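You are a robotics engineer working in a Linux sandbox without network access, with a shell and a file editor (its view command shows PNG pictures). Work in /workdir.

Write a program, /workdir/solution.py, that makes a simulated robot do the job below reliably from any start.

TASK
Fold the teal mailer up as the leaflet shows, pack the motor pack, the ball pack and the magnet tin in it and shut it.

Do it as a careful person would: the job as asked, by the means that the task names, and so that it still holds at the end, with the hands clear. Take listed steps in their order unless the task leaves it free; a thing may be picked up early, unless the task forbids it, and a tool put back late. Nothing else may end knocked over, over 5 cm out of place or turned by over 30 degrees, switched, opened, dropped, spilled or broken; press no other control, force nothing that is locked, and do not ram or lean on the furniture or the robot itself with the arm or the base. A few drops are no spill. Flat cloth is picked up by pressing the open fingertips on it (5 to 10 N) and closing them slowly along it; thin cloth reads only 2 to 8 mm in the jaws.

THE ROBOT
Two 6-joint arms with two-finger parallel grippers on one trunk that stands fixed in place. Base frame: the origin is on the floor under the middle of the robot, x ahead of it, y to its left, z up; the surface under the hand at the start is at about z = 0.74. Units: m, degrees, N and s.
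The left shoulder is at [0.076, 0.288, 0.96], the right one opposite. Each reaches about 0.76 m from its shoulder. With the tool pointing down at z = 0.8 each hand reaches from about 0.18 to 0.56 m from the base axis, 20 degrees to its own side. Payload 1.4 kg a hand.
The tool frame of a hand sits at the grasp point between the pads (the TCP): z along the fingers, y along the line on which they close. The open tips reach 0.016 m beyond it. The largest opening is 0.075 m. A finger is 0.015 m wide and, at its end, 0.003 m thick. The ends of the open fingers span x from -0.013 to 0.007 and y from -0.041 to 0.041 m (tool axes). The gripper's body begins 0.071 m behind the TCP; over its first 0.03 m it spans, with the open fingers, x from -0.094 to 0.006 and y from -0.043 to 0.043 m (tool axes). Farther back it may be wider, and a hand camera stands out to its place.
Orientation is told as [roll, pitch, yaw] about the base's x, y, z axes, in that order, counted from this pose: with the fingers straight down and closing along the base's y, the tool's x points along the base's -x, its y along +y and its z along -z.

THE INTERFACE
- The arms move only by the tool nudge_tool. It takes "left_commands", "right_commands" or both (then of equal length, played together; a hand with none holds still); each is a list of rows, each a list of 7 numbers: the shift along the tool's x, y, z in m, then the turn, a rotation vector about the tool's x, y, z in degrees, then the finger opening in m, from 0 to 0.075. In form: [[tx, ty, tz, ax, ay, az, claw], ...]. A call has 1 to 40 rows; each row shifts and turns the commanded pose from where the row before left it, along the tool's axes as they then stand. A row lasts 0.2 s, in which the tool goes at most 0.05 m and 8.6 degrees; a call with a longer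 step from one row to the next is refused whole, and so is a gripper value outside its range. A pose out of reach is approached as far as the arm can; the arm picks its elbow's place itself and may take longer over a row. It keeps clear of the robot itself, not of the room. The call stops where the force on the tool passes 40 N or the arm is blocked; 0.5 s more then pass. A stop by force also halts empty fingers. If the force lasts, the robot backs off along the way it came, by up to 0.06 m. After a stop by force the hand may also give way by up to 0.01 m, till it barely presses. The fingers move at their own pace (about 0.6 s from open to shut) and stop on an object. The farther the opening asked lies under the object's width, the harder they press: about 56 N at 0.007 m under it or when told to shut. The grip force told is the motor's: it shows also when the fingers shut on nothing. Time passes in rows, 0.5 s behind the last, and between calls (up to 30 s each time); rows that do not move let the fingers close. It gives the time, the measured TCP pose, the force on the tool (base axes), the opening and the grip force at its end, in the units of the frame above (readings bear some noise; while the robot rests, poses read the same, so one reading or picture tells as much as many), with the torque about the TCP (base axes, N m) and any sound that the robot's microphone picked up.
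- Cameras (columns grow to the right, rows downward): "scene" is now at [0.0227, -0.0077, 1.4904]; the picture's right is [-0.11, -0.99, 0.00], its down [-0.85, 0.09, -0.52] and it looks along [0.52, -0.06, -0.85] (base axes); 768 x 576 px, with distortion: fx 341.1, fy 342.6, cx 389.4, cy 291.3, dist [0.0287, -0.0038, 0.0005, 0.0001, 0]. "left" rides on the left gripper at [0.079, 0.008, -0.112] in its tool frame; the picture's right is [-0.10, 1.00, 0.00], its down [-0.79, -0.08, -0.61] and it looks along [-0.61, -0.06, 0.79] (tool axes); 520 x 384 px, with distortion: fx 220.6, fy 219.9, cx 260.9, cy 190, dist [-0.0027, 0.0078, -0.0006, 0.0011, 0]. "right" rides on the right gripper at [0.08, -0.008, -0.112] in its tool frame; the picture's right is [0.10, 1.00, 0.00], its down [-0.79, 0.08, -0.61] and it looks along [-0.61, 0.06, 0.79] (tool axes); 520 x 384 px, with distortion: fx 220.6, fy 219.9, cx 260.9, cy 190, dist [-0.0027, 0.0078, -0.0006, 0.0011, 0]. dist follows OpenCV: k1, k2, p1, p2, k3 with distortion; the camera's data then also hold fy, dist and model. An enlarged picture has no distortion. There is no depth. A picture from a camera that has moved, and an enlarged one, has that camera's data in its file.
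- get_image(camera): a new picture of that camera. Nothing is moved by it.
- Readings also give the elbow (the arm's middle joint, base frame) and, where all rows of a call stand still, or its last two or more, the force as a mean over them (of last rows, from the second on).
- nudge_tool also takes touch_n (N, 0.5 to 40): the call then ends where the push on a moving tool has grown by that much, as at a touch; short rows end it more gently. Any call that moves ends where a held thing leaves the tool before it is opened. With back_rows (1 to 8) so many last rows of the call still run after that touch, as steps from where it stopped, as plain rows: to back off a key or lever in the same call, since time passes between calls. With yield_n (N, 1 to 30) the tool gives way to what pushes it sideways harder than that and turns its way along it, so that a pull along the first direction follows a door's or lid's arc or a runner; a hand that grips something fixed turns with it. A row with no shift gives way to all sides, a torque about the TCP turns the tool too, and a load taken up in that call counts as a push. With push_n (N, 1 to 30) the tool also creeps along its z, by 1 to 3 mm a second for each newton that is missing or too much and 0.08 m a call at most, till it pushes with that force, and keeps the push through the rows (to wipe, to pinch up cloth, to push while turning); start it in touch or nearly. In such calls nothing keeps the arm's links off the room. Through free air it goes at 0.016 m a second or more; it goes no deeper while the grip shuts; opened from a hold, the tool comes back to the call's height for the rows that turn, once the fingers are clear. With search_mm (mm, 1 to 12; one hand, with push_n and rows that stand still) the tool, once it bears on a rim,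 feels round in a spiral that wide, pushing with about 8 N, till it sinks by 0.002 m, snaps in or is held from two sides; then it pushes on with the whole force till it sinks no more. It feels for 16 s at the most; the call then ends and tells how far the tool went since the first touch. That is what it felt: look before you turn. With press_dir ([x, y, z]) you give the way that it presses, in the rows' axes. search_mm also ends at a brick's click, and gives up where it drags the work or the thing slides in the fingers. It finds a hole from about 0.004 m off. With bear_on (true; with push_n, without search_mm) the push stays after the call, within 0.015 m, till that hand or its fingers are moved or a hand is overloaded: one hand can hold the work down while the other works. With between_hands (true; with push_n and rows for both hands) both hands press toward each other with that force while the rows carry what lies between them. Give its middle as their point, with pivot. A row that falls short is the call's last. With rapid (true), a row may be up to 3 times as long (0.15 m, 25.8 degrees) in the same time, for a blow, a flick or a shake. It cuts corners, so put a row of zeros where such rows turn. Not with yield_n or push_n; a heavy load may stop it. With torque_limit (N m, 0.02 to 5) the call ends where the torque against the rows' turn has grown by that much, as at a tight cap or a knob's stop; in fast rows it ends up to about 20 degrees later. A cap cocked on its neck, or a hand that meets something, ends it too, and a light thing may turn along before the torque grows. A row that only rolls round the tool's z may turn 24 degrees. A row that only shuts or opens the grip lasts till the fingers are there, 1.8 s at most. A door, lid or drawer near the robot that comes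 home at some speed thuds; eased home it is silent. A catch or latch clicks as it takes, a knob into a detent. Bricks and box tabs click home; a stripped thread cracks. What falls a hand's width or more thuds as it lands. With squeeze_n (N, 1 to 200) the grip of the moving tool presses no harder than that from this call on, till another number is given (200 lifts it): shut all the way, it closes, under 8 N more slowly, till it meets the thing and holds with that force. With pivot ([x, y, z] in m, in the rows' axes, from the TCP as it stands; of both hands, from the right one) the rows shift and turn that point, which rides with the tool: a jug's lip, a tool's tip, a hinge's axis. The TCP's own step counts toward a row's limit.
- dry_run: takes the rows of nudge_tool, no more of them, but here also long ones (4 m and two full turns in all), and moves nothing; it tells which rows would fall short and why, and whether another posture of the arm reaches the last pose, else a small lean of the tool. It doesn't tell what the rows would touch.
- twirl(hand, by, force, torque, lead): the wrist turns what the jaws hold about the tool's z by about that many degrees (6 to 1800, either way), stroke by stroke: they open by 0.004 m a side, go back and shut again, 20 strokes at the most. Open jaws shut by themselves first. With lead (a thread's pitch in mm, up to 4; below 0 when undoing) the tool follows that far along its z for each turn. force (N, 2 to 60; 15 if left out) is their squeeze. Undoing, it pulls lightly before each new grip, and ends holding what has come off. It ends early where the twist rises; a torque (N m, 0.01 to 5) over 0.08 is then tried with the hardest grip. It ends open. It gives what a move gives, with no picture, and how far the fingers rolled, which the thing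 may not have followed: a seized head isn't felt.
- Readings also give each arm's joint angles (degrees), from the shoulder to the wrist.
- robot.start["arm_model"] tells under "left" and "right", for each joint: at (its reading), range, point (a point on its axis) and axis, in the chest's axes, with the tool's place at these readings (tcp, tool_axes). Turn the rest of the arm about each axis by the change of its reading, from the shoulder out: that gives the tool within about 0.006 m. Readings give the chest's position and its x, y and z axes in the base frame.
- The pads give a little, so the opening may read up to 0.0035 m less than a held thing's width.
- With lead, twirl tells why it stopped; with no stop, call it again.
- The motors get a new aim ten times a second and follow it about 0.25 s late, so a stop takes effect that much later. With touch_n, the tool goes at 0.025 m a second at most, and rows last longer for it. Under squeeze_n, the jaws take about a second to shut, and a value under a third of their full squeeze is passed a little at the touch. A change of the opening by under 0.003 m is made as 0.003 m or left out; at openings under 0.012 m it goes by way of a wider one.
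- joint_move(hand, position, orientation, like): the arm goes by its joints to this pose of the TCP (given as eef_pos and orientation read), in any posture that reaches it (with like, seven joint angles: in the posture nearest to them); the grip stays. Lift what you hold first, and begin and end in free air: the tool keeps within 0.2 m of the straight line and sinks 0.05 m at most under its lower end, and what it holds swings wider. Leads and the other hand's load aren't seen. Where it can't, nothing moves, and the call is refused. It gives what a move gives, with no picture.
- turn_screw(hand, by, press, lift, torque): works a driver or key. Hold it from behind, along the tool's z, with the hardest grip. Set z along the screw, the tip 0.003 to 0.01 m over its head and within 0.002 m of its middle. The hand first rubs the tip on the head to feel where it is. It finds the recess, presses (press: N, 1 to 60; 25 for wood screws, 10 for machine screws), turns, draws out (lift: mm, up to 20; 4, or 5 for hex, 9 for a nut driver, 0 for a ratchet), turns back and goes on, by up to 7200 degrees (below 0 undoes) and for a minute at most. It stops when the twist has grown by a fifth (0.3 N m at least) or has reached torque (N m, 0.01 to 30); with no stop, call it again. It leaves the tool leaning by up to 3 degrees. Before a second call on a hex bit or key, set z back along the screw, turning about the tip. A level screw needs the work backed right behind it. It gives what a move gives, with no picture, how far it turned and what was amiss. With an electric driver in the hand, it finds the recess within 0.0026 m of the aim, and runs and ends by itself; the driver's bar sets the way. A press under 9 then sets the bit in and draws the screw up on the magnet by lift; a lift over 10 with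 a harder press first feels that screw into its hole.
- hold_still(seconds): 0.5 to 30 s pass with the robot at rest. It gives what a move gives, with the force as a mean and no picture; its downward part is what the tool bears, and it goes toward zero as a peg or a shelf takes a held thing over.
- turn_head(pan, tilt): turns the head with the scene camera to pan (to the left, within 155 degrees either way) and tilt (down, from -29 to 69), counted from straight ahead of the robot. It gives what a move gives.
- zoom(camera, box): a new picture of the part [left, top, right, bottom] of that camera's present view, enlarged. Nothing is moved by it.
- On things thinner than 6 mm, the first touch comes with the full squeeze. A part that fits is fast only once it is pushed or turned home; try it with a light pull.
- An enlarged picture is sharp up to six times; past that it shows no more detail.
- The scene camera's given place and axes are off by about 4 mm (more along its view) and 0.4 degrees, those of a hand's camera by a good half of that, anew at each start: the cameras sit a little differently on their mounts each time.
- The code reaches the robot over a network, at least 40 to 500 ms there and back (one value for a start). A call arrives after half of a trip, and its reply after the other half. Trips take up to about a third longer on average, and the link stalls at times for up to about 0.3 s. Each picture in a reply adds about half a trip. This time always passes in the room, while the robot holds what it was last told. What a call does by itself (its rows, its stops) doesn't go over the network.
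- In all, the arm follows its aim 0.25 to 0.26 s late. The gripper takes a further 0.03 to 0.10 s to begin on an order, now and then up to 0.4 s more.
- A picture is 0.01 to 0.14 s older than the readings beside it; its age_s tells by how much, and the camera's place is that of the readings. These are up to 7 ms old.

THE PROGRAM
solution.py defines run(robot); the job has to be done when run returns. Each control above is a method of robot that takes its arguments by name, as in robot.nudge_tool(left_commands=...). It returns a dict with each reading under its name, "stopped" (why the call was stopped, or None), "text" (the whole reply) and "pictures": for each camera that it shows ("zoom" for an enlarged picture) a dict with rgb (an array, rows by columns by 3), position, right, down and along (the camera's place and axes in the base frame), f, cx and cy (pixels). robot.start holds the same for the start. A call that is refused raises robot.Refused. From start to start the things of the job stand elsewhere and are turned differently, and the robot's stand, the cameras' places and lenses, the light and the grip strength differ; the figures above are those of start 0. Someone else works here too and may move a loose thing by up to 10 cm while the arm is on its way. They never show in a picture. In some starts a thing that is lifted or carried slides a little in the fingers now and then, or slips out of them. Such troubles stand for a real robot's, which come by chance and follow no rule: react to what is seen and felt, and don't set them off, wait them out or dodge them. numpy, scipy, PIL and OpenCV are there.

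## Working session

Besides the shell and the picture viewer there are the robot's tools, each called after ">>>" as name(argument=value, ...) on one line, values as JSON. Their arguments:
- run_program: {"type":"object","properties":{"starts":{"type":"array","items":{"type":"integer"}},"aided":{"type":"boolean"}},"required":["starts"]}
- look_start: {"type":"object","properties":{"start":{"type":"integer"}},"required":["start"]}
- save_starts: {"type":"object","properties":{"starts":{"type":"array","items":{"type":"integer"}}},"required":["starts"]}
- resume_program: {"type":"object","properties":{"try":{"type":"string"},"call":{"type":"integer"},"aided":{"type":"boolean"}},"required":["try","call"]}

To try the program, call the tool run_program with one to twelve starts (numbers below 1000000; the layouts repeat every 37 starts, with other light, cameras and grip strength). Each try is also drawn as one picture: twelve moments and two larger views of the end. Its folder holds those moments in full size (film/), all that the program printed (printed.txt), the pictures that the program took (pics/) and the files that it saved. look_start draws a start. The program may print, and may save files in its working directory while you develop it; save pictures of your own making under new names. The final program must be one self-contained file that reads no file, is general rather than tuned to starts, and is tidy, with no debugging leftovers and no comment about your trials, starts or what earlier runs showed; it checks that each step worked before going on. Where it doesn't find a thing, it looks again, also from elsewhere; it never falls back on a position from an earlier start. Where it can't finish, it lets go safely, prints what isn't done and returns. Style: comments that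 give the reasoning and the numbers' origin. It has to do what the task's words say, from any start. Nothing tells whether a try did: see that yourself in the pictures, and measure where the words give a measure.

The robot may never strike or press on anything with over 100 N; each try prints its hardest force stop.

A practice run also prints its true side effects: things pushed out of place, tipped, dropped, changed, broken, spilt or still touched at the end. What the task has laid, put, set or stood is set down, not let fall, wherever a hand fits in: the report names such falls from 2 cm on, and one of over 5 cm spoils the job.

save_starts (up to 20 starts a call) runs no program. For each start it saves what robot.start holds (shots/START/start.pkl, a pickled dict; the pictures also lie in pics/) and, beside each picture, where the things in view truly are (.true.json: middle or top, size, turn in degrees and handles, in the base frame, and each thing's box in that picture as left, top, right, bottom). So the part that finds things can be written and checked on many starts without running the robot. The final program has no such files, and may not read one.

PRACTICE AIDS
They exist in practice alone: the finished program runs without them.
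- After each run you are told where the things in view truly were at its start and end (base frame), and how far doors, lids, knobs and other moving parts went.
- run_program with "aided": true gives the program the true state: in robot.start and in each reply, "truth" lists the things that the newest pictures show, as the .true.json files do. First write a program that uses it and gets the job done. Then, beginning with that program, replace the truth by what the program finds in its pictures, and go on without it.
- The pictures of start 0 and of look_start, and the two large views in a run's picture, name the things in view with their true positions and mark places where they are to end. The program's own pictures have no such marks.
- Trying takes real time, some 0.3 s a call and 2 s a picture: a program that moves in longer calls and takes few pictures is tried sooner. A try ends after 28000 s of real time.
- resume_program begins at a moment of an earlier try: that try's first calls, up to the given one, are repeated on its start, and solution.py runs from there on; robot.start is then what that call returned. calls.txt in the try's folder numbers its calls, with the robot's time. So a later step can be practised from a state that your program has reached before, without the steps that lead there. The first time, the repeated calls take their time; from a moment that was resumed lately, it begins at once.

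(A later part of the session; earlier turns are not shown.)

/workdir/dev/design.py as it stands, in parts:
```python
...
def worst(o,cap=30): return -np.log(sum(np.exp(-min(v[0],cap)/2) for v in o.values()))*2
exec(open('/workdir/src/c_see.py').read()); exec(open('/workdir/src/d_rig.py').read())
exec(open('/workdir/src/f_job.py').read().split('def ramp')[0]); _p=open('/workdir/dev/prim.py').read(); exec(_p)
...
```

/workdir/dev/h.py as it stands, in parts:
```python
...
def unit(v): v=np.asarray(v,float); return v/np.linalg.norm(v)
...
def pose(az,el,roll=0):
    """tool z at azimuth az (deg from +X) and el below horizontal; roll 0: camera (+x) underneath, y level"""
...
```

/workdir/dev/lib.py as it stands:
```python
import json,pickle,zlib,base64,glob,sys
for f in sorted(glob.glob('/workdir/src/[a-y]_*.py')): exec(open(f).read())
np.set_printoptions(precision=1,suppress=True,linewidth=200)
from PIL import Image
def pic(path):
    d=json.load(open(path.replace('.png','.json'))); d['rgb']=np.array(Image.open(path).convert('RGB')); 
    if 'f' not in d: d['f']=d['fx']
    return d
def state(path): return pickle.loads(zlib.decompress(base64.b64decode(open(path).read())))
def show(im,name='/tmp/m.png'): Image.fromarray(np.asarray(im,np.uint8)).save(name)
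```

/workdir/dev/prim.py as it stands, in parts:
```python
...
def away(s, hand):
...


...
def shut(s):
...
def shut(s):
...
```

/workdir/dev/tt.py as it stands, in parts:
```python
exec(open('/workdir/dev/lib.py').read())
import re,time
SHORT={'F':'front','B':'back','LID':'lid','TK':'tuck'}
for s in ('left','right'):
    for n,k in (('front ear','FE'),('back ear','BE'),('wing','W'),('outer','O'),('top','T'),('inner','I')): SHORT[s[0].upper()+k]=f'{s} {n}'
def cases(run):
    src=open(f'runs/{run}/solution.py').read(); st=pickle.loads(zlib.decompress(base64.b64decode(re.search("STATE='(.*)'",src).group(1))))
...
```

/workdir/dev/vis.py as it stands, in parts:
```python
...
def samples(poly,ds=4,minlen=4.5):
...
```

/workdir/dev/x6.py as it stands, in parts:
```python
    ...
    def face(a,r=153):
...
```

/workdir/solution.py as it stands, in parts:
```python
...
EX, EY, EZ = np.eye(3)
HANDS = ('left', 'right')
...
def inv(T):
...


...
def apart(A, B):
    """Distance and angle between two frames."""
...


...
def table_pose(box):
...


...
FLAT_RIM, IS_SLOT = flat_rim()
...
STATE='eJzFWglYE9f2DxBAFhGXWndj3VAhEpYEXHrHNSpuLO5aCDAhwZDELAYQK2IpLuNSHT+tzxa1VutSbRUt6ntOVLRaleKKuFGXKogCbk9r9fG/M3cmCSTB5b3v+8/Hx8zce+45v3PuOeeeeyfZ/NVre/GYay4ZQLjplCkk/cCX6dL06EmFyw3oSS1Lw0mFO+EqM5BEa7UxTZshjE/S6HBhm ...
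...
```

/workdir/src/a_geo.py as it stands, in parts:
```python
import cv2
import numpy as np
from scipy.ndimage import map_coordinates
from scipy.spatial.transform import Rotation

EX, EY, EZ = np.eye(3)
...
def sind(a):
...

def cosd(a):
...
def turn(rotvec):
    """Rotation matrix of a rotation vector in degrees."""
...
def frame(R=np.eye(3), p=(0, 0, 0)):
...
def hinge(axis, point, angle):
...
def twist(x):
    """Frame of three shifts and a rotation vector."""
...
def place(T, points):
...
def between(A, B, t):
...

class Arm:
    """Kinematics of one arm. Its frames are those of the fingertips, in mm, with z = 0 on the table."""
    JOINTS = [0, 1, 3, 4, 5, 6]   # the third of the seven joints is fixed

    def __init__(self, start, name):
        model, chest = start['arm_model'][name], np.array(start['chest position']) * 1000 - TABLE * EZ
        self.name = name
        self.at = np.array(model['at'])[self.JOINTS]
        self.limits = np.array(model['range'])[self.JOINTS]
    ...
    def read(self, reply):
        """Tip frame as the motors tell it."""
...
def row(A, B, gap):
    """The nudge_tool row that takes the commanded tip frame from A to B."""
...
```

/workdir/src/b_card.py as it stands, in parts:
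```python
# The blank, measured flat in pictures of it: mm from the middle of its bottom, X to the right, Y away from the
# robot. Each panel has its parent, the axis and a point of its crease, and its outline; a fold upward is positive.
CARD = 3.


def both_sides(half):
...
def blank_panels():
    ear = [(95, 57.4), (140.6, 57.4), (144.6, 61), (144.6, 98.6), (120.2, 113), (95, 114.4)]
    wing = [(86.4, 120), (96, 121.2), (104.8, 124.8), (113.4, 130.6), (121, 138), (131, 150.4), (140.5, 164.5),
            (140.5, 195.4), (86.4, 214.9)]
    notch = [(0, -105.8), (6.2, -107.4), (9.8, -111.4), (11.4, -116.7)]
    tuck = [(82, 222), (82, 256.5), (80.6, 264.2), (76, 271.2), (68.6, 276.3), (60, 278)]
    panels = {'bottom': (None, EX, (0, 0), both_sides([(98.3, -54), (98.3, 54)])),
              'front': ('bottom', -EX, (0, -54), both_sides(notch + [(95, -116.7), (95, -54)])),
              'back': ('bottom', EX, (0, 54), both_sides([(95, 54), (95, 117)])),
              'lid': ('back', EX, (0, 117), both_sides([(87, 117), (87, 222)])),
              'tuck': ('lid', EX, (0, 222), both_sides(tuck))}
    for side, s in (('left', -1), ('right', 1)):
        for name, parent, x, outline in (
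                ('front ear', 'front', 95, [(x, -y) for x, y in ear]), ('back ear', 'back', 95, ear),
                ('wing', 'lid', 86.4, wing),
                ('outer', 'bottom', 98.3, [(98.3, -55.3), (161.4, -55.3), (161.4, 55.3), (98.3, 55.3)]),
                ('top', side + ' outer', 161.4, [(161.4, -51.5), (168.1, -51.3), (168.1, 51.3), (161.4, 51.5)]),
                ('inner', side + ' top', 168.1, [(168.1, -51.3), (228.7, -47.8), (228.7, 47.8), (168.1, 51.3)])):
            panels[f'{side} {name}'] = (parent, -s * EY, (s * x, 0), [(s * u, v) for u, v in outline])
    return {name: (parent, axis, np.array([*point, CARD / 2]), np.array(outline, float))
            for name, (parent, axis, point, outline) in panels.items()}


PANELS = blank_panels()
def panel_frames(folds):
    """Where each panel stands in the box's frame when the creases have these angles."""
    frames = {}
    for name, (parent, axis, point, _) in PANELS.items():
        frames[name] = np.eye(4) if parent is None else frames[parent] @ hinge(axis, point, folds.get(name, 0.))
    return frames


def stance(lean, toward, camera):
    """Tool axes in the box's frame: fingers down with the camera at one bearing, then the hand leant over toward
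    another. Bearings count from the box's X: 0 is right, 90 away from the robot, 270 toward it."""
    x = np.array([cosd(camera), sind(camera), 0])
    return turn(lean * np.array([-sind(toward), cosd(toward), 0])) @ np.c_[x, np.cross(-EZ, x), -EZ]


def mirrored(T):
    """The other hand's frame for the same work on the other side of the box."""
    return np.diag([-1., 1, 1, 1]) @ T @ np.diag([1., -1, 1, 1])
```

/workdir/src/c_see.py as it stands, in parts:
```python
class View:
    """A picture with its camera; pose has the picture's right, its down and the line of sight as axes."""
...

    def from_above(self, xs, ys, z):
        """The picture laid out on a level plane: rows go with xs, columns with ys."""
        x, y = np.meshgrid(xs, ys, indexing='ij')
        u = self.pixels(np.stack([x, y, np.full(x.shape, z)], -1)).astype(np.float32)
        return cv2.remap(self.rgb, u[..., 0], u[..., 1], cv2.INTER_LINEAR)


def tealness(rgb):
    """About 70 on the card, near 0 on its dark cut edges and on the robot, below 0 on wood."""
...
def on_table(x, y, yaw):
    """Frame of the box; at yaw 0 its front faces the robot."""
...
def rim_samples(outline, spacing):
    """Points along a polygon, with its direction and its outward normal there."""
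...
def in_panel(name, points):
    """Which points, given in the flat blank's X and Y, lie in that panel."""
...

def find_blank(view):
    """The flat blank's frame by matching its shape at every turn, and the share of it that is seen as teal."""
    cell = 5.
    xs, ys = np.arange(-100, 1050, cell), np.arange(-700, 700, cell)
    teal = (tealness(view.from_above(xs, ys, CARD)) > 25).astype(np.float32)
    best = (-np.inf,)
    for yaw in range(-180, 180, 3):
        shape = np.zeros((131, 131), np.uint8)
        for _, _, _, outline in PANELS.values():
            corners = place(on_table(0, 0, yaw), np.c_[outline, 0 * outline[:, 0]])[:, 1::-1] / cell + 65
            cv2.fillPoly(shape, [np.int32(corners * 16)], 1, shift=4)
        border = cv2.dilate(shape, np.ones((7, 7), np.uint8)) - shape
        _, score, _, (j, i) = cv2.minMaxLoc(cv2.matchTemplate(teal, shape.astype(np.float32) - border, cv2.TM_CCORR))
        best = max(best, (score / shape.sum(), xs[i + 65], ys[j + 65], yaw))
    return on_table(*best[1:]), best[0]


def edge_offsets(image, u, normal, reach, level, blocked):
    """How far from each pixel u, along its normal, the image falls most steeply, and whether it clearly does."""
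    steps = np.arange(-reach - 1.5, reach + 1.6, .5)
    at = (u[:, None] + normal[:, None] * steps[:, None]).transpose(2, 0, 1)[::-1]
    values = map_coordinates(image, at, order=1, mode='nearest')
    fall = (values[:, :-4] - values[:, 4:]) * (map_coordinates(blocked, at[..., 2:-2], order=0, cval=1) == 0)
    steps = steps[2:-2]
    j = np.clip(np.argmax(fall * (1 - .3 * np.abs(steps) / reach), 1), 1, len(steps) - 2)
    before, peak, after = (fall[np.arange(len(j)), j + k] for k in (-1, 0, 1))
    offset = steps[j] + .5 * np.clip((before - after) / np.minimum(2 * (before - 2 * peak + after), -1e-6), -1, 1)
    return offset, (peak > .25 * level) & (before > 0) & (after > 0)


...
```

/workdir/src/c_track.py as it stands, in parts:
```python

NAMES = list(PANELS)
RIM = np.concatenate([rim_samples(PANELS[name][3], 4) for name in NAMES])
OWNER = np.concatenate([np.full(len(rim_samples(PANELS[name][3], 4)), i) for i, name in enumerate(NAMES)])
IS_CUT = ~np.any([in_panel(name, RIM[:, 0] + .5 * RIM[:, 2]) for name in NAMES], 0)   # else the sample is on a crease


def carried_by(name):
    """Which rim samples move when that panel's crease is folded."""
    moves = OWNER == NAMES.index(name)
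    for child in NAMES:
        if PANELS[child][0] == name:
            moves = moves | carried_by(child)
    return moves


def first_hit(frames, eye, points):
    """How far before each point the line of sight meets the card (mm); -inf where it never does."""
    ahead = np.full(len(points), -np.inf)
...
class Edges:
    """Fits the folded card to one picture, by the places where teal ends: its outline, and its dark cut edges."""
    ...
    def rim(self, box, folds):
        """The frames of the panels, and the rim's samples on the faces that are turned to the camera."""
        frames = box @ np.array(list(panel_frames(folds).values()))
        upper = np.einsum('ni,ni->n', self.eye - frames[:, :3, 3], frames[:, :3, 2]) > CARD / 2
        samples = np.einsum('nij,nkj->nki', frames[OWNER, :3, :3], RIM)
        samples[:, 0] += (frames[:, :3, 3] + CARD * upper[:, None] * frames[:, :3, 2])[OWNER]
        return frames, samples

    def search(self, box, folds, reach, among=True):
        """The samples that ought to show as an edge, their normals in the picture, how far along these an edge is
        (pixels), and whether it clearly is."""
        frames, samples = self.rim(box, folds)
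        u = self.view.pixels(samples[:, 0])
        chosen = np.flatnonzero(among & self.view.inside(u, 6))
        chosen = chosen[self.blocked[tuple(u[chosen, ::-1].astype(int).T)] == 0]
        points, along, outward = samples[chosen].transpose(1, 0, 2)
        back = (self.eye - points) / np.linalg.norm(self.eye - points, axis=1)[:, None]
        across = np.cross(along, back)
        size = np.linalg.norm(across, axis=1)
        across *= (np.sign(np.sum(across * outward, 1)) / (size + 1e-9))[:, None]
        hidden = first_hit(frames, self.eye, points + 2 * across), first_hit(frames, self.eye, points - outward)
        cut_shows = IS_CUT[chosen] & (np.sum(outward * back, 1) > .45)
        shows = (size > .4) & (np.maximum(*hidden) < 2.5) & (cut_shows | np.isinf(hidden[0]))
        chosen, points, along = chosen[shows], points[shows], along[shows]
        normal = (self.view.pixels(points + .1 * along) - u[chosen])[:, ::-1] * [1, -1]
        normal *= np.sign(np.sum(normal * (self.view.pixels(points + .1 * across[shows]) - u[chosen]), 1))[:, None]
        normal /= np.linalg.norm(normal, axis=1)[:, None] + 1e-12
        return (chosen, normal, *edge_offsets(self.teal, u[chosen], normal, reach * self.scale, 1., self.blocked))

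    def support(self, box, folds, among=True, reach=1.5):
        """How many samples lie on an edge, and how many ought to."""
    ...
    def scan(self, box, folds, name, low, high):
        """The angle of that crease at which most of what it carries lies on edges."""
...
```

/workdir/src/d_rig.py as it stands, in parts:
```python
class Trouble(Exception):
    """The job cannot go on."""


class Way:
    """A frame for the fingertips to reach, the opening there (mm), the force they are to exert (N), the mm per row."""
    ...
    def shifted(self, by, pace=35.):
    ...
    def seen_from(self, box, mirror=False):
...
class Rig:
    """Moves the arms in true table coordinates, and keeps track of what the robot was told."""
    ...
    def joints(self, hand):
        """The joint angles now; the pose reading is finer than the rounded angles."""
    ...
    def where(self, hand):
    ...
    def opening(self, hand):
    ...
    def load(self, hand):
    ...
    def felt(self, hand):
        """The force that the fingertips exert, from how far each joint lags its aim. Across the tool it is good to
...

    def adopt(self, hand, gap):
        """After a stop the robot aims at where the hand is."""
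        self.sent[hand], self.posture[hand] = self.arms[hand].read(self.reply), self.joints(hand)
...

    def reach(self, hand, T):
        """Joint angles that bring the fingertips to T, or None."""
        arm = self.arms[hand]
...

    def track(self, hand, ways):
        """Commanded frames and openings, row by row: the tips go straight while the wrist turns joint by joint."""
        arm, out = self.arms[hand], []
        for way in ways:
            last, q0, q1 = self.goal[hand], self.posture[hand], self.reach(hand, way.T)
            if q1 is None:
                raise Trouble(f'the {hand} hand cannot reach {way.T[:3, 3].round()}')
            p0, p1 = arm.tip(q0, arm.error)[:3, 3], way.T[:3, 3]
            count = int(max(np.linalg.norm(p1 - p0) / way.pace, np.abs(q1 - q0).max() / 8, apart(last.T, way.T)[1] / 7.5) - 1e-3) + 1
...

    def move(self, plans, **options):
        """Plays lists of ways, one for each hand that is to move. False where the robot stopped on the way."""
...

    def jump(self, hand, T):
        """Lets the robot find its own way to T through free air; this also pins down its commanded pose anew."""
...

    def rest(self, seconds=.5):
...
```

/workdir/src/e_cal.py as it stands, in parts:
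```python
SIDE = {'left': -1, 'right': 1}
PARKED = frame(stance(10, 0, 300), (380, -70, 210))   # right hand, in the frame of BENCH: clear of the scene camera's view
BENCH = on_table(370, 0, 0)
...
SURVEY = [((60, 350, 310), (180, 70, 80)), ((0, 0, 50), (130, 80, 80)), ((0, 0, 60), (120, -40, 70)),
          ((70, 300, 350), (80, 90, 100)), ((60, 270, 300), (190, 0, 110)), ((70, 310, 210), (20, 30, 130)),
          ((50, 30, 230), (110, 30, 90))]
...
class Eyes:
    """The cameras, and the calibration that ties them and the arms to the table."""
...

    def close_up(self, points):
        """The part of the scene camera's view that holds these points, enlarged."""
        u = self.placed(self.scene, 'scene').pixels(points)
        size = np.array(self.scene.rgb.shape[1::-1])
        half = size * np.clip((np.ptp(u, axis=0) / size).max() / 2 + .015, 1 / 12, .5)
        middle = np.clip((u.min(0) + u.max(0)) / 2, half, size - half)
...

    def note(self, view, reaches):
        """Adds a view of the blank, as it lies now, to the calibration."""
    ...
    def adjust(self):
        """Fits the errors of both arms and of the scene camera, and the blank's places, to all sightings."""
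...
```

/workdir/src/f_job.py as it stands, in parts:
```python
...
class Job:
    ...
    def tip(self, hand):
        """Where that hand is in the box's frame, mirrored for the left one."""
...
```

View /tmp/m.png

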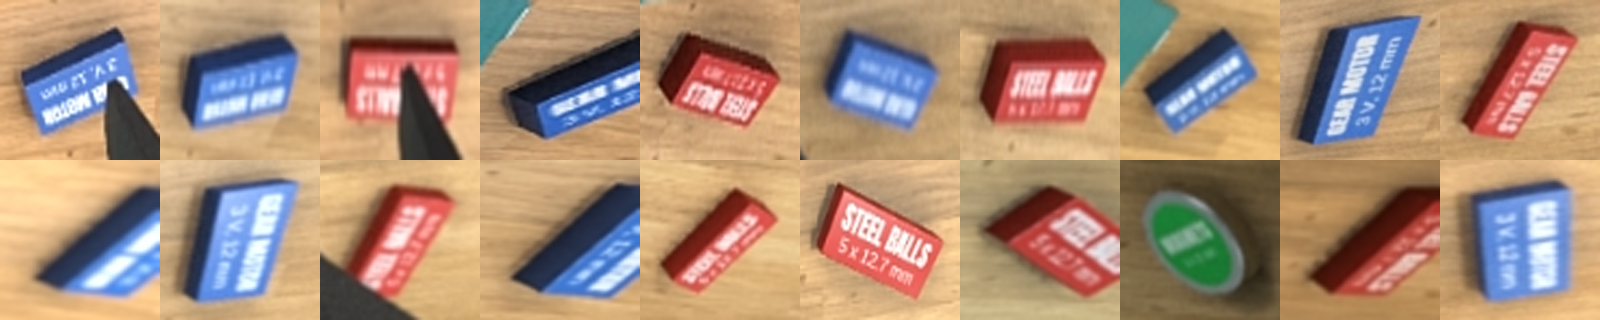

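```bash
cd /workdir; mkdir -p old; cp -r src dev old/; python3 - <<'E'
import re
p='src/b_card.py'; s=open(p).read()
s=s.replace("""# robot. Each panel has its parent, the axis and a point of its crease, and its outline; a fold upward is positive.
""","""# robot. Each panel has its parent, the axis and a point of its crease, and its outline; a fold upward is positive.
# Bottom and back wall both count their angle from the table, about the crease between them.
""")
s=s.replace("'bottom': (None, EX, (0, 0),","'bottom': (None, -EX, (0, 54),").replace("'back': ('bottom', EX,","'back': (None, EX,")
s=s.replace("frames[name] = np.eye(4) if parent is None else frames[parent] @ hinge(axis, point, folds.get(name, 0.))","frames[name] = frames.get(parent, np.eye(4)) @ hinge(axis, point, folds.get(name, 0.))")
s=s[:s.index('\n\ndef stance')]
open(p,'w').write(s)

p='src/c_see.py'; s=open(p).read()
a=s.index('def find_blank'); b=s.index('def edge_offsets')
s=s[:a]+'''def find_card(view, folds, near, yaws):
    """The box's frame, by matching the card's silhouette on the table at each of these turns; and the share of it
    that is seen as teal. The silhouette is drawn as it would look at the place near."""
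    cell, eye = 5., view.pose[:3, 3]
    xs, ys = np.arange(-100, 1050, cell), np.arange(-700, 700, cell)
    teal = (tealness(view.from_above(xs, ys, 0)) > 20).astype(np.float32)
    best = (-np.inf,)
    for yaw in yaws:
        shape = np.zeros((131, 131), np.uint8)
        for name, F in panel_frames(folds).items():
            outline = PANELS[name][3]
            rays = place(on_table(*near, yaw) @ F, np.c_[outline, np.full(len(outline), CARD)]) - eye
            corners = (eye - rays * eye[2] / rays[:, 2:])[:, :2] - near
            cv2.fillPoly(shape, [np.int32((corners[:, ::-1] / cell + 65) * 16)], 1, shift=4)
        border = cv2.dilate(shape, np.ones((7, 7), np.uint8)) - shape
        _, score, _, (j, i) = cv2.minMaxLoc(cv2.matchTemplate(teal, shape.astype(np.float32) - border, cv2.TM_CCORR))
        best = max(best, (score / shape.sum(), xs[i + 65], ys[j + 65], yaw))
    return on_table(*best[1:]), best[0]


'''+s[b:]
s=s.replace('''    def from_above(self''','''    def on_plane(self, u, z):
        """Roughly where a pixel lies at height z; the lens's distortion is left out."""
        ray = self.pose[:3, :3] @ [(u[0] - self.lens['cx']) / self.lens['f'], (u[1] - self.lens['cy']) / self.lens['f'], 1]
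        return self.pose[:3, 3] + ray * (z - self.pose[2, 3]) / min(ray[2], -.05)

    def from_above(self''')
open(p,'w').write(s)

p='src/c_track.py'; s=open(p).read()
a=s.index('NAMES = list'); b=s.index('def carried_by')
s=s[:a]+'''NAMES = list(PANELS)


def card_rim():
    """Samples of every line at which teal may end, the panel of each, and which are cut edges and which print."""
    rims = [rim_samples(PANELS[name][3], 4) for name in NAMES]
    printed = rim_samples(np.array(both_sides([(71, 128.8), (76.7, 134.5), (76.7, 208), (71, 213.8)])), 4)
    rim = np.concatenate(rims + [printed * [[1], [1], [-1]]])   # the white frame on the outside of the lid
    owner = np.concatenate([np.full(len(r), i) for i, r in enumerate(rims)] + [np.full(len(printed), NAMES.index('lid'))])
    cut = ~np.any([in_panel(name, rim[:, 0] + .5 * rim[:, 2]) for name in NAMES], 0)
    return rim, owner, cut, np.arange(len(rim)) >= len(rim) - len(printed)


RIM, OWNER, IS_CUT, IS_PRINT = card_rim()


'''+s[b:]
s=s.replace("""        samples[:, 0] += (frames[:, :3, 3] + CARD * upper[:, None] * frames[:, :3, 2])[OWNER]""",
"""        samples[:, 0] += frames[OWNER, :3, 3] + CARD * (upper[OWNER] & ~IS_PRINT)[:, None] * frames[OWNER, :3, 2]""")
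s=s.replace("(cut_shows | np.isinf(hidden[0]))","(cut_shows | IS_PRINT[chosen] | np.isinf(hidden[0]))")
open(p,'w').write(s)

p='src/d_rig.py'; s=open(p).read()
s=s.replace('"""The job cannot go on."""','"""A step went wrong."""')
a=s.index('    def move(self'); b=s.index('    def jump(self')
s=s[:a]+'''    def rows(self, steps):
        """The rows for these steps, cut to the robot's limits; each with the number of its step."""
        rows, sent = [], dict(self.sent)
        for number, step in enumerate(steps):
            whole = np.array([row(sent[hand], T, gap) for hand, (T, gap) in step.items()])
            parts = int(max(np.linalg.norm(whole[:, :3], axis=1).max() / .047, np.linalg.norm(whole[:, 3:6], axis=1).max() / 8.4)) + 1
            for k in range(parts):
                rows.append((number, {hand: row(between(sent[hand], T, k / parts), between(sent[hand], T, (k + 1) / parts), gap)
                                      for hand, (T, gap) in step.items()}))
            sent.update({hand: T for hand, (T, _) in step.items()})
        return rows

    def move(self, plans, carrying=False, **options):
        """Plays lists of ways, one for each hand that is to move."""
        gaps = {hand: self.goal[hand].gap for hand in plans}
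        tracks = {hand: self.track(hand, ways) for hand, ways in plans.items()}
        steps = [{hand: track[min(i, len(track) - 1)] for hand, track in tracks.items()} for i in range(max(map(len, tracks.values())))]
        rows = self.rows(steps)
        while rows:
            self.reply = self.robot.nudge_tool(**{hand + '_commands': [r[hand] for _, r in rows[:40]] for hand in plans}, **options)
            stop = re.search(r'stopped in row (\\d+)', self.reply['text'])
            if stop and 'left the tool' in self.reply['text'] and not carrying:
                # Card that slides out from between the fingers counts as a lost thing; the move just goes on.
                self.sent.update({hand: self.arms[hand].read(self.reply) for hand in plans})
                steps = steps[rows[min(int(stop.group(1)), len(rows)) - 1][0]:]
                rows = self.rows(steps)
            elif self.reply['stopped'] or 'out of reach' in self.reply['text']:
                for hand in plans:
                    self.adopt(hand, min(gaps[hand], self.goal[hand].gap))
                raise Trouble(self.reply['stopped'] or 'a pose was out of reach')
            else:
                rows = rows[40:]
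        self.sent.update({hand: T for hand, (T, _) in steps[-1].items()})

    def jaws(self, hand, gap, squeeze=200):
        """Sets the opening, with the hand at rest."""
        self.move({hand: [Way(self.goal[hand].T, gap, self.goal[hand].force)]}, squeeze_n=squeeze)

'''+s[b:]
s=s.replace('''        arm, out = self.arms[hand], []
        for way in ways:
            last, q0, q1 = self.goal[hand], self.posture[hand], self.reach(hand, way.T)
            if q1 is None:
                raise Trouble(f'the {hand} hand cannot reach {way.T[:3, 3].round()}')
''','''        arm, out = self.arms[hand], []
        for way in ways:
            last, q0, q1 = self.goal[hand], self.posture[hand], self.reach(hand, way.T)
            if q1 is None:
                raise Trouble(f'the {hand} hand cannot reach {way.T[:3, 3].round()}')
''')
s=s.replace('''    def track(self, hand, ways):''','''    def comfort(self, hand, T):
        """Degrees that the joint nearest to its limit has left at T; the elbow is not to be near straight or shut."""
        q, limits = self.reach(hand, T), self.arms[hand].limits
        return -99 if q is None else min(*(q - limits[:, 0]), *(limits[:, 1] - q), 160 - q[2], q[2] - 20)

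    def track(self, hand, ways):''')
open(p,'w').write(s)
p='src/a_geo.py'; s=open(p).read()
s=s.replace("import cv2\n","import re\nfrom collections import Counter, namedtuple\n\nimport cv2\n").replace("from scipy.spatial","from scipy.optimize import least_squares\nfrom scipy.spatial")
s=s.replace('''class Arm:''','''def stance(lean, toward, camera):
    """Tool axes in the box's frame: fingers down with the camera at one bearing, then the hand leant over toward
    another. Bearings count from the box's X: 0 is right, 90 away from the robot, 270 toward it."""
    x = np.array([cosd(camera), sind(camera), 0])
    return turn(lean * np.array([-sind(toward), cosd(toward), 0])) @ np.c_[x, np.cross(-EZ, x), -EZ]


def mirrored(T):
    """The other hand's frame for the same work on the other side of the box."""
    return np.diag([-1., 1, 1, 1]) @ T @ np.diag([1., -1, 1, 1])


class Arm:''')
open(p,'w').write(s)
E
cat > src/c_u_things.py <<'E'


# What is to be packed, in the task's order: its hues, its size, and its X in the box. The tin goes last, between
# the packs, as the fingers need room on both sides of what they set down.
Thing = namedtuple('Thing', 'name hues size slot')
THINGS = [Thing('motor pack', (203, 255), (62, 34, 18), -50), Thing('ball pack', (-25, 15), (70, 30, 17), 51),
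          Thing('magnet tin', (95, 152), (42, 42, 17), 1.5)]
LABEL = 17.5   # radius of the green label on the tin
Seen = namedtuple('Seen', 'place bearing width misfit')


def hue_and_saturation(rgb):
    hsv = cv2.cvtColor(rgb, cv2.COLOR_RGB2HSV_FULL).astype(np.float32)
    return (hsv[..., 0] * 360 / 256 + 60) % 360 - 60, hsv[..., 1] * (hsv[..., 2] > 25)


def is_round(thing):
    return thing.size[0] == thing.size[1]


def shapes(thing):
    """The widths at which a thing may lie, each with the corners of what shows in its colour."""
    length, width, height = thing.size
    if is_round(thing):
        return [(width, np.array([(LABEL * cosd(a), LABEL * sind(a), height) for a in range(0, 360, 15)]))]
    return [(w, np.array([(x * length / 2, y * w / 2, z) for x in (-1, 1) for y in (-1, 1) for z in (0, h)]))
            for w, h in ((width, height), (height, width))]


def find_thing(view, thing, floor=0.):
    """Fits the thing's outline to the largest patch of its colour. None where there is no such patch."""
    hue, saturation = hue_and_saturation(view.rgb)
    mask = ((hue > thing.hues[0]) & (hue < thing.hues[1]) & (saturation > 75)).astype(np.uint8)
    mask = cv2.morphologyEx(mask, cv2.MORPH_OPEN, np.ones((3, 3), np.uint8))   # the rim of teal on wood is greenish
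    count, patches = cv2.connectedComponents(cv2.dilate(mask, np.ones((7, 7), np.uint8)))
    if count < 2:
        return None
    pixels = np.argwhere((patches == np.argmax(np.bincount(patches[mask > 0]))) & (mask > 0))[:, ::-1]
    guess = view.on_plane(pixels.mean(0), floor + 12)
    scale = view.lens['f'] / ((guess - view.pose[:3, 3]) @ view.pose[:3, 2])   # pixels per mm
    if len(pixels) < 120 * scale ** 2:
        return None
    directions = np.array([(cosd(a), sind(a)) for a in range(0, 360, 10)]).T
    extent = (pixels @ directions).max(0) + .5

    def misfit(x, corners):
        u = view.pixels(place(frame(turn(EZ * x[2]), (x[0], x[1], floor)), corners))
        return np.r_[((u @ directions).max(0) - extent) / scale, 1e-4 * x[2]]

    found = []
    for rank, (width, corners) in enumerate(shapes(thing)):
        for bearing in (0, 60, 120):
            fit = least_squares(misfit, [*guess[:2], bearing], args=(corners,), loss='soft_l1', max_nfev=40)
            found.append(Seen(fit.x[:2], fit.x[2] % 180, width, np.sqrt(np.mean(fit.fun ** 2)) + .5 * rank))
    return min(found, key=lambda seen: seen.misfit)


def table_limits(view, box):
    """The x of the table's front edge, and that of the first thing that stands behind the blank."""
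    xs, ys = np.arange(130, 900, 2.), np.arange(-300, 301, 5.)
    hue, saturation = hue_and_saturation(cv2.blur(view.from_above(xs, ys, 0), (1, 3)))
    wood = (hue > 15) & (hue < 55) & (saturation > 70)
    grey = cv2.morphologyEx((saturation < .5 * np.median(saturation[wood])).astype(np.uint8), cv2.MORPH_OPEN, np.ones((4, 3), np.uint8)) > 0
    wood = cv2.morphologyEx(wood.astype(np.uint8), cv2.MORPH_OPEN, np.ones((7, 3), np.uint8)) > 0
    first = wood.argmax(0)
    bare = wood.any(0) & grey[np.maximum(first - 4, 0), np.arange(len(ys))]   # elsewhere the blank hides the edge
    behind_blank = grey[:, np.abs(ys) < 110].any(1) & (xs > box[0, 3] + 150)
    return np.median(xs[first[bare if bare.any() else wood.any(0)]]), xs[behind_blank.argmax() if behind_blank.any() else -1]
E
cat > /tmp/t.py <<'E'
exec(open('/workdir/dev/lib.py').read())
import time
for i in range(20):
    s=''
    for cam in ('scene','left','right'):
        v=View(pic(f'shots/{i}/pics/000_{cam}.png')); th={t['name']:t for t in json.load(open(f'shots/{i}/pics/000_{cam}.true.json'))['things']}
        if cam=='scene':
            c=th['teal mailer']['centre']; s+='%s'%np.round(table_limits(v,on_table(c[0]*1000,c[1]*1000,0)))
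        for t in THINGS:
            r=find_thing(v,t); T=th.get(t.name)
            if cam!='scene' and (i%3 or r is None): continue
            if r is None: s+=' %s-none'%t.name[:2] if T else ''
            elif T: s+=' %s%s(%.0f,%.0f,%.0f w%d m%.1f)'%(cam[0],t.name[:2],*(r.place-np.array(T['centre'][:2])*1000),0 if is_round(t) else (r.bearing-T['yaw']+90)%180-90,r.width,r.misfit)
            else: s+=' %s%s FALSE m%.1f'%(cam[0],t.name[:2],r.misfit)
    print(i,s)
E
python3 /tmp/t.py
```

```text
0 [302. 628.] smo(13,-12,70 w18 m17.4) ba-none sma(347,1302,0 w42 m88.5) lmo(-5,-14,4 w18 m2.2) lba(39,-25,40 w30 m17.2) rmo(-1,24,-1 w34 m2.5) rba(4,30,7 w30 m2.0) rma(5,12,0 w42 m0.7)
1 [292. 786.] smo(-1,7,-2 w34 m3.0) sba(-1,8,3 w30 m2.4) sma(-4,7,0 w42 m1.1)
2 [200. 480.] smo(6,-10,2 w18 m3.8) sba(2,-11,9 w17 m4.2) sma(374,1403,0 w42 m70.4)
3 [250. 614.] smo(-7,-10,10 w18 m4.0) sba(-0,9,79 w17 m12.6) sma(0,-7,0 w42 m0.4) lmo(-2,-7,-2 w34 m3.1) lba(11,24,-74 w30 m17.5) lma(16,-12,0 w42 m0.6) rmo(13,-9,-16 w18 m24.0) rba(11,37,1 w30 m1.1) rma(9,16,0 w42 m0.5)
4 [306. 564.] smo(17,12,53 w34 m14.2) sba(423,983,5 w30 m16.9) sma(345,1306,0 w42 m88.4)
5 [198. 498.] smo(-9,0,-4 w18 m3.4) sba(-10,1,-3 w17 m3.6) sma(358,1293,0 w42 m87.0)
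6 [204. 512.] smo(-1,-3,-10 w18 m4.2) sba(6,6,7 w30 m3.8) sma(5,4,0 w42 m0.9) lmo(-5,-10,8 w34 m2.9) lba(-6,-7,5 w30 m3.0) rmo(27,4,41 w34 m6.6) rba(28,13,8 w30 m1.8) rma(-9,6,0 w42 m0.5)
7 [190. 470.] smo(-9,-6,12 w18 m4.3) sba(-2,0,-1 w30 m3.8) sma(468,1300,0 w42 m39.7)
8 [246. 756.] smo(275,555,-62 w34 m20.8) sba(2,10,2 w30 m2.3) sma(327,1308,0 w42 m88.7)
9 [252. 572.] smo(-15,-9,52 w18 m17.6) sba(29,27,-54 w17 m26.7) sma(2,-3,0 w42 m0.5) lmo(-9,6,4 w34 m3.5) lba(-7,31,-45 w30 m15.4) rmo(9,-23,47 w18 m26.4) rba(-29,4,-1 w30 m3.7) rma(12,6,0 w42 m0.3)
10 [294. 616.] smo(1,4,-1 w34 m5.0) sba(-7,11,22 w17 m7.6) sma(349,1280,0 w42 m88.2)
11 [298. 816.] smo(-5,-8,13 w18 m6.1) sba(6,-2,5 w30 m2.8) sma(326,1317,0 w42 m84.0)
12 [202. 564.] smo(-4,-6,-0 w18 m3.6) ba-none sma(302,1350,0 w42 m87.3) lmo(9,-6,-4 w34 m2.5) lba(22,21,-78 w30 m21.0) rmo(24,0,-78 w34 m10.5) rba(9,0,-5 w30 m2.5) rma(-8,6,0 w42 m0.4)
13 [294. 628.] smo(-10,-4,-12 w18 m5.5) sba(2,16,8 w17 m11.1) sma(323,1302,0 w42 m87.7)
14 [302. 768.] smo(5,5,3 w34 m2.3) sba(6,5,-4 w30 m2.4) sma(359,1239,0 w42 m69.9)
15 [184. 470.] smo(-2,11,4 w34 m3.2) sba(-2,10,6 w30 m4.0) sma(518,1411,0 w42 m22.0) lba(2,5,5 w30 m2.3) rmo(-4,-50,44 w18 m18.8) rba(-19,-35,31 w30 m6.5) rma(-1,-13,0 w42 m0.4)
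16 [244. 572.] smo(-7,2,-2 w34 m2.5) sba(27,-23,86 w30 m29.6) sma(340,1277,0 w42 m89.5)
17 [254. 588.] smo(-5,-9,16 w18 m5.4) sba(-11,-14,7 w17 m18.1) sma(279,1193,0 w42 m85.6)
18 [250. 730.] smo(-5,-6,6 w18 m6.5) sba(2,-1,11 w30 m7.0) sma(360,1272,0 w42 m87.5) lmo(-7,15,-1 w18 m5.7) lba(-1,12,1 w30 m6.0) lma(359,1317,0 w42 m87.1) rma(-5,-16,0 w42 m1.4)
19 [198. 488.] smo(2,-7,13 w18 m4.0) sba(8,-2,-1 w30 m3.8) ma-none
```

```bash
cd /workdir; python3 - <<'E'
p='src/c_u_things.py'; s=open(p).read()
a=s.index('def find_thing'); b=s.index('    directions =')
s=s[:a]+'''def find_thing(view, thing, floor=0.):
    """Fits the thing's outline to the largest patch of its colour within reach. None where there is no such patch."""
    hue, saturation = hue_and_saturation(cv2.GaussianBlur(view.rgb, (0, 0), .5))
    mask = ((hue > thing.hues[0]) & (hue < thing.hues[1]) & (saturation > 60)).astype(np.uint8)
    if is_round(thing):
        mask = cv2.morphologyEx(mask, cv2.MORPH_OPEN, np.ones((3, 3), np.uint8))   # the rim of teal on wood is greenish
    _, patches, stats, middles = cv2.connectedComponentsWithStats(cv2.morphologyEx(mask, cv2.MORPH_CLOSE, np.ones((5, 5), np.uint8)))
    for patch in 1 + np.argsort(-stats[1:, cv2.CC_STAT_AREA])[:20]:
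        guess = view.on_plane(middles[patch], floor + 12)
        scale = view.lens['f'] / ((guess - view.pose[:3, 3]) @ view.pose[:3, 2])   # pixels per mm
        if 150 < guess[0] < 760 and abs(guess[1]) < 680 and stats[patch, cv2.CC_STAT_AREA] > 150 * scale ** 2:
            break
    else:
        return None
    pixels = np.argwhere(patches == patch)[:, ::-1]
'''+s[b:]
open(p,'w').write(s)
E
python3 /tmp/t.py | cut -c1-250 | sed -n '1,4p;7p;12p;16p;19p'; cat > /tmp/t2.py <<'E'
exec(open('/workdir/dev/lib.py').read())
st=state('runs/056_start19/tray.state'); ims=[]
for p in sorted(glob.glob('runs/057_start19/pics/*.png'))+['runs/039_start19/pics/098_zoom.png']:
    v=View(pic(p)); v.pose=v.told@twist(st['err'])
    for t in THINGS:
        r=find_thing(v,t)
        if r:
            print(p[-14:],t.name,r.place,'%.0f'%r.bearing,r.width,'%.1f'%r.misfit)
            u=v.pixels(place(frame(turn(EZ*r.bearing),(*r.place,0)),dict(shapes(t))[r.width])); c=u.mean(0); k=160/(110*v.lens['f']/850)
            im=cv2.warpAffine(v.rgb,np.array([[k,0,80-k*c[0]],[0,k,80-k*c[1]]]),(160,160)); cv2.polylines(im,[cv2.convexHull(np.int32(((u-c)*k+80)*16))],True,(255,255,0),1,shift=4); ims.append(im)
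ims=(ims+[ims[0]*0]*20)[:16]; show(np.vstack([np.hstack(ims[:8]),np.hstack(ims[8:])]))
E
python3 /tmp/t2.py
```

```text
0 [302. 628.] smo(11,-11,70 w18 m12.8) ba-none sma(11,0,0 w42 m1.3) lmo(2,-12,3 w34 m2.0) lba(34,-24,40 w30 m15.1) rmo(-0,24,-1 w34 m1.6) rba(5,30,6 w30 m1.3) rma(5,12,0 w42 m1.1)
1 [292. 786.] smo(-1,7,-2 w34 m2.6) sba(-0,8,3 w30 m2.4) sma(-4,8,0 w42 m1.1)
2 [200. 480.] smo(6,-9,1 w18 m2.6) sba(9,-5,-1 w30 m1.8) sma(10,-6,0 w42 m1.2)
3 [250. 614.] smo(-0,-5,-1 w34 m2.2) sba(-0,9,79 w17 m12.6) sma(0,-7,0 w42 m0.9) lmo(-3,-7,-2 w34 m2.8) lba(-1,16,-83 w17 m16.6) lma(15,-11,0 w42 m0.9) rmo(13,-9,-16 w18 m23.2) rba(11,36,1 w30 m1.0) rma(9,16,0 w42 m0.6)
6 [204. 512.] smo(7,4,3 w34 m2.9) sba(6,5,5 w30 m3.1) sma(3,5,0 w42 m1.1) lmo(-5,-10,6 w34 m2.7) lba(-6,-7,4 w30 m2.8) rmo(27,3,40 w34 m6.5) rba(28,12,5 w30 m1.3) rma(-8,5,0 w42 m0.7)
11 [298. 816.] smo(-1,-5,-1 w18 m2.7) sba(5,-2,3 w30 m2.6) sma(2,-3,0 w42 m2.3)
15 [184. 470.] smo(-2,11,4 w34 m3.1) sba(-5,6,-0 w17 m2.9) sma(-6,7,0 w42 m1.1) lba(2,5,5 w30 m2.3) rmo(2,-39,44 w34 m16.9) rba(-20,-35,31 w30 m6.3) rma(-1,-13,0 w42 m0.7)
18 [250. 730.] smo(-2,-4,10 w18 m4.6) sba(4,2,5 w30 m3.4) sma(-1,-1,0 w42 m1.8) lmo(1,12,3 w34 m3.1) lba(-0,12,1 w30 m4.3) rma(-6,-16,0 w42 m0.7)
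s/248_zoom.png motor pack [281.1 258.1] 66 18 14.7
s/248_zoom.png ball pack [475.9 239.1] 24 30 0.8
/249_scene.png motor pack [286.4 282.4] 78 34 2.4
/249_scene.png ball pack [477.1 239.7] 24 30 2.4
/249_scene.png magnet tin [ 349. -456.] 176 42 1.7
s/257_zoom.png motor pack [280.7 257.7] 66 18 14.7
s/257_zoom.png ball pack [394.5  36.5] 179 30 4.0
s/266_zoom.png motor pack [390.2  -3.9] 179 34 2.3
s/266_zoom.png ball pack [393.9  38.4] 178 30 3.7
s/276_zoom.png motor pack [391.5   3. ] 176 34 2.0
s/276_zoom.png ball pack [394.9  40.3] 178 30 3.0
s/276_zoom.png magnet tin [388.6 -40.9] 6 42 0.7
s/098_zoom.png motor pack [285.3 261.6] 179 18 11.0
s/098_zoom.png ball pack [441.  233.7] 17 30 0.9
```

View /tmp/m.png

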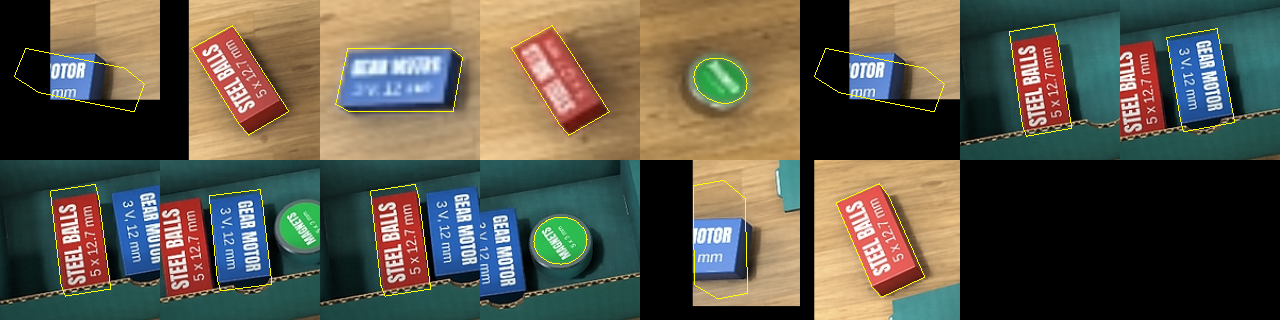

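```bash
cd /workdir; sed -i 's/^LABEL = 17.5/LABEL = 18./; s/+ .5 \* rank))/+ rank))/' src/c_u_things.py; git init -q . 2>/dev/null; rm src/f_job.py
cat > src/f_ways.py <<'E'


# Ways are written in the box's frame for the right hand; the left one mirrors them. The stances were chosen with the
# arm's model, so that fingers, gripper, camera and wrist clear the card and the joints stay off their limits.
CORNER = np.array([6., 0, 0])   # of the fingertip, on the camera's side: it is lowest when the hand leans that way


def thickness(depth):
    """Of one finger, this far from its tip."""
    return np.interp(depth, [0, 26, 71], [1.9, 6.5, 24])


def finger_points():
    """The edges of one finger near its end, in tool axes with its inner face at y = 0."""
    depth = np.arange(0, 60.)
    return np.concatenate([np.c_[x + 0 * depth, y + 0 * depth, -depth] for x in (6, -5 - .95 * depth) for y in (0, thickness(depth))])


FINGER = finger_points()


def at(R, point, tip=(0, 0, 0)):
    """Frame with axes R that brings this place of the fingertip (tool axes) to the point."""
    return frame(R, np.asarray(point, float) - R @ np.asarray(tip, float))


def leaning(x, y, camera):
    """The stance in which the hand leans by so many degrees toward the box's X and Y."""
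    return stance(np.hypot(x, y), np.degrees(np.arctan2(y, x)), camera)


def keyed(keys, angle):
    """The stance at this angle of a crease, from rows of an angle and the three numbers of leaning()."""
    keys = np.array(keys, float)
    return leaning(*[np.interp(angle, keys[:, 0], keys[:, i]) for i in (1, 2, 3)])


def through(keys, count):
    """So many rows, evenly spread over the given ones."""
    return np.array([np.interp(np.linspace(0, len(keys) - 1, count), range(len(keys)), key) for key in zip(*keys)]).T


def ramp(T, gap, first, last, rows=4):
    """Ways that stay at T while the force changes."""
    return [Way(T, gap, force) for force in np.linspace(first, last, rows + 1)[1:]]


def pressing(T, force, gap=0., high=50):
    """Down onto T. The tips touch before the force grows, or the soft wrist would swing them aside."""
    return [Way(frame(p=z * EZ) @ T, gap, pace=pace) for z, pace in ((high, 35), (6, 20), (-2, 4))] + ramp(T, gap, -4 * EZ, -force * EZ, 5)


def lifting(T, force, gap=0., high=50):
    return ramp(T, gap, -force * EZ, 0 * EZ, 3) + [Way(frame(p=z * EZ) @ T, gap, pace=pace) for z, pace in ((6, 4), (high, 35))]


def withdrawn(way, by):
    return Way(way.T @ frame(p=-by * EZ), way.gap)


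def behind(folds, name, R, point, sink=0.):
    """The frame at which the shut fingers just touch a panel's outer face, their tips by that point of it or lower."""
    F = panel_frames(folds)[name]
    T = frame(R, place(F, (*point, 0)) - sink * EZ)
    local = place(inv(F) @ T, np.r_[FINGER, FINGER * [1, -1, 1]])
    return frame(p=-F[:3, 2] * local[in_panel(name, local), 2].max()) @ T


def pushing(folds, name, angle, R, point, force, clear=0.):
    """Pushes on the outer face of a panel that stands at this angle, or stays clear of it by so much."""
    folds = {**folds, name: angle}
    normal = panel_frames(folds)[name][:3, 2]
    return Way(frame(p=-clear * normal) @ behind(folds, name, R, point), force=force * normal, pace=12)


def pinch(point, bearing, side=1):
    """Fingers on both faces of the flat blank, pointing along that bearing."""
    z = np.array([cosd(bearing), sind(bearing), 0])
    return frame(np.c_[np.cross(-side * EZ, z), -side * EZ, z], (*point, CARD / 2))


def front_edge(folds):
    """The lower rim of the blank's front edge, right of the notch."""
    return place(panel_frames(folds)['front'], (30, -116.7, 0))


WALL_STANCES = {'front': [(70, 33, -2, 0), (110, 28, -10, -10), (150, 20, -20, -20)],
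                'back': [(45, 52, -14, 0), (80, 45, -8, 0), (122, 38, 15, 0), (130, 33, 16, -5), (152, 20, 14, -15)]}


def wall_way(wall, angle, r, torque, sink=0., drag=0.):
    """Pushes a wall, or the lid that goes on from it, r mm from its crease with that torque (N mm). With drag the
    push is turned downward, so that friction on the table takes it and the blank does not slide."""
    push = torque / r
    folds = {wall: angle, 'lid': push * max(r - 63, 0) / 23}   # the lid's fresh crease gives a degree for 23 N mm
    name = wall if r < 63 else 'lid' if r < 168 else 'tuck'
    normal = panel_frames(folds)[name][:3, 2]
    way = unit(normal - drag * EZ)
    T = behind(folds, name, keyed(WALL_STANCES[wall], angle), (35, -54 - r) if wall == 'front' else (15, 54 + r), sink)
    return Way(T, force=push * way / (way @ normal), pace=20)


# The back ear starts out behind the wall, under the wing: the hand swings it out with its camera turned away.
EAR_STANCES = {'front': [(-28, 45, -9, 0), (90, 47, -13, 0), (120, 45, -5, 0), (148, 35, 10, 8)],
               'behind': [(-30, 52, -10, -90), (30, 50, -20, -100), (60, 46, -28, -112), (105, 44, -36, -120)],
               'back': [(30, 50, -30, 10), (60, 42, -27, 2), (90, 32, -25, 0), (120, 32, -22, 0), (148, 35, -26, -4)]}
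SIDE_STANCES = [(0, 52, -8, 275), (45, 50, -10, 272), (90, 35, -18, 270), (130, 22, -24, 270), (180, 8, -28, 270), (215, 0, -33, 270)]
OUTSIDE = 99.8   # X of a standing side wall's outer face


def side_way(angle):
    """Rolls the side flap till its three creases add up to this angle: the outer wall first, then the two creases
    of the top share the rest. From 180 degrees on the open jaws are astride the wall and draw the flap in."""
    outer = min(90., angle - min(angle, 15) * .9)
    folds = {'right outer': outer, 'right top': (angle - outer) / 2, 'right inner': (angle - outer) / 2}
    R, F = keyed(SIDE_STANCES, angle), panel_frames(folds)['right inner']
    force = np.interp(angle, [0, 25, 100, 125, 180, 230, 270], [.5, 1.8, 1.8, 4, 4, 3, 0]) * F[:3, 2]
    if angle <= 180:
        gap = np.interp(angle, [120, 170], [0, 62])
        return Way(behind(folds, 'right inner', R, (212, -6)) @ frame(p=gap / 2 * np.sign(R[0, 1]) * EY), gap, force, pace=10)
    inner, outer = place(F, (212, -6, 0)), OUTSIDE + np.interp(angle, [180, 195, 225], [10, 8, 0])
    return Way(frame(R, ((outer + inner[0]) / 2, -6, inner[2] + 2)), outer - inner[0], force * [0, 0, 1], pace=6)


def astride(gap, z):
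    """Jaws astride the side wall, the outer fingertip on its outer face."""
    return Way(frame(keyed(SIDE_STANCES, 270), (OUTSIDE - gap / 2, -6, z)), gap, pace=6)


ON_TUCK, ON_LID = (10, 222 + 40, 0), (10, 222 - 32, 0)   # where the two fingertips bear while the lid is shut


def corner_way(lid, tuck, gap, lean, on_tuck=0., on_lid=0., about_lid=False):
    """Jaws astride the corner of lid and tuck, pushing on each with so many newtons. The front fingertip is on the
    tuck, or the rear one on the lid."""
    F = panel_frames({'back': 90, 'lid': lid, 'tuck': tuck})
    R = turn(EX * lean) @ stance(38, 0, 0)
    T = at(R, place(F['lid'], ON_LID), (6, -gap / 2, 0)) if about_lid else at(R, place(F['tuck'], ON_TUCK), (6, gap / 2, 0))
    return Way(T, gap, on_tuck * F['tuck'][:3, 2] + on_lid * F['lid'][:3, 2], pace=5)


def corner_grip(tuck):
    """The opening, and the lean at an upright lid, with which both fingertips touch."""
    F = panel_frames({'back': 90, 'tuck': tuck})
    span = place(F['tuck'], ON_TUCK) - place(F['lid'], ON_LID)
    return np.linalg.norm(span), np.degrees(np.arctan2(-span[2], -span[1]))


# Balls that cover the hand from the middle of the fingers up, in tool axes from the tips: x, y, z, radius.
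HAND = np.array([(-12, y, -42, 16) for y in (-30, 30)] + [(x, y, -92, 18) for x in (-80, -44, -8) for y in (-32, 32)]
                + [(40, 0, -118, 12), (85, 0, -137, 26), (-44, 0, -140, 34), (-44, 0, -190, 44)], float)
ROBOT = [(np.eye(4), (-100, -135, -700), (158, 135, 105)), (np.eye(4), (-100, -360, 130), (122, 360, 450))]   # trunk, shoulders


def clearance(T, blocks):
    """How far the hand at T stays from blocks, each given by a frame and two corners."""
    gaps = []
    for F, low, high in blocks:
        local = place(inv(F) @ T, HAND[:, :3])
        gaps.append(np.linalg.norm(local - np.clip(local, low, high), axis=1) - HAND[:, 3])
    return np.min(gaps)
E
cat > src/g_bench.py <<'E'


OTHER = {'left': 'right', 'right': 'left'}
IDLE = frame(stance(25, 0, 300), (270, -10, 190))   # beside the box, where the hand hides none of it
FRONT_GRIP = pinch((45, -82), 125)                  # halfway up the front wall


class Bench:
    """What is known of the mailer, how that is kept up to date, and the holds on it."""

    def __init__(self, robot):
        self.rig = Rig(robot)
        self.eyes = Eyes(self.rig)
        self.box = BENCH
        self.folds = {name: 0. for name in PANELS}
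        self.latched = set()   # sides whose tabs are home
        self.presser = None    # the hand that presses the blank on the table
        self.holder = None     # the hand that pinches the front wall
        self.table_edge = self.far_limit = None

    def go(self, plans, base=None, **options):
        """Moves the hands along ways in the box's frame."""
        base = self.box if base is None else base
        self.rig.move({hand: [way.seen_from(base, hand == 'left') for way in ways] for hand, ways in plans.items()}, **options)

    def own(self, hand, T):
        """A frame on the table as that hand's ways have it: in the box's frame, mirrored for the left one."""
        T = inv(self.box) @ T
        return mirrored(T) if hand == 'left' else T

    def folds_for(self, hand):
        """The folds as that hand's ways have them: its own side is called right."""
        return {**self.folds, **{name.replace(hand, 'right'): angle for name, angle in self.folds.items() if hand in name}}

    def idle(self, *hands):
        self.go({hand: [Way(IDLE)] for hand in hands})

    def park(self):
        self.go({hand: [Way(PARKED)] for hand in HANDS}, base=BENCH)

    def card_points(self):
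        frames = self.box @ np.array(list(panel_frames(self.folds).values()))
        return np.einsum('nij,nj->ni', frames[OWNER, :3, :3], RIM[:, 0]) + frames[OWNER, :3, 3]

    def find_flat(self):
        """Finds the flat blank wherever it lies, and adds the view to the calibration."""
        self.box, score = find_card(self.eyes.whole('scene'), {}, (400, 0), range(-180, 180, 3))
        self.eyes.blanks.append(table_pose(self.box))
        if score < .6 or not self.eyes.note(self.eyes.close_up(self.card_points()), (20, 14, 8, 5, 3, 2, 2)):
            self.eyes.blanks.pop()
            raise Trouble('the flat mailer is not to be seen')
        self.eyes.adjust()
        self.box = on_table(*self.eyes.blanks[-1])

    def calibrate(self):
        """The arms stand degrees off their readings, so both hand cameras look at the blank from many postures."""
        for hand in HANDS:
            self.rig.jump(hand, Way(PARKED).seen_from(BENCH, hand == 'left').T)
        self.find_flat()
        for angles, point in SURVEY:
            self.go({hand: [Way(frame(stance(*angles), point), 75)] for hand in HANDS}, base=BENCH)
            self.rig.rest()
            for hand in HANDS:
                self.eyes.note(self.eyes.whole(hand), (30, 30, 20, 20, 12, 8, 5, 3, 2, 2))
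        self.park()
        sizes = self.eyes.adjust()
        self.box = on_table(*self.eyes.blanks[-1])
        self.table_edge, self.far_limit = table_limits(self.eyes.whole('scene'), self.box)
        return sizes

    def loose(self):
        """The creases that can still move."""
        flat = self.folds['back'] < 20
        return [name for name in PANELS if name != ('back' if flat else 'bottom')
                and (name.split()[0] not in self.latched or 'wing' in name)]

    def fitted(self, edges, box, unsure):
        """The best fit near a guess; unsure gives the ranges of the creases that may be anywhere."""
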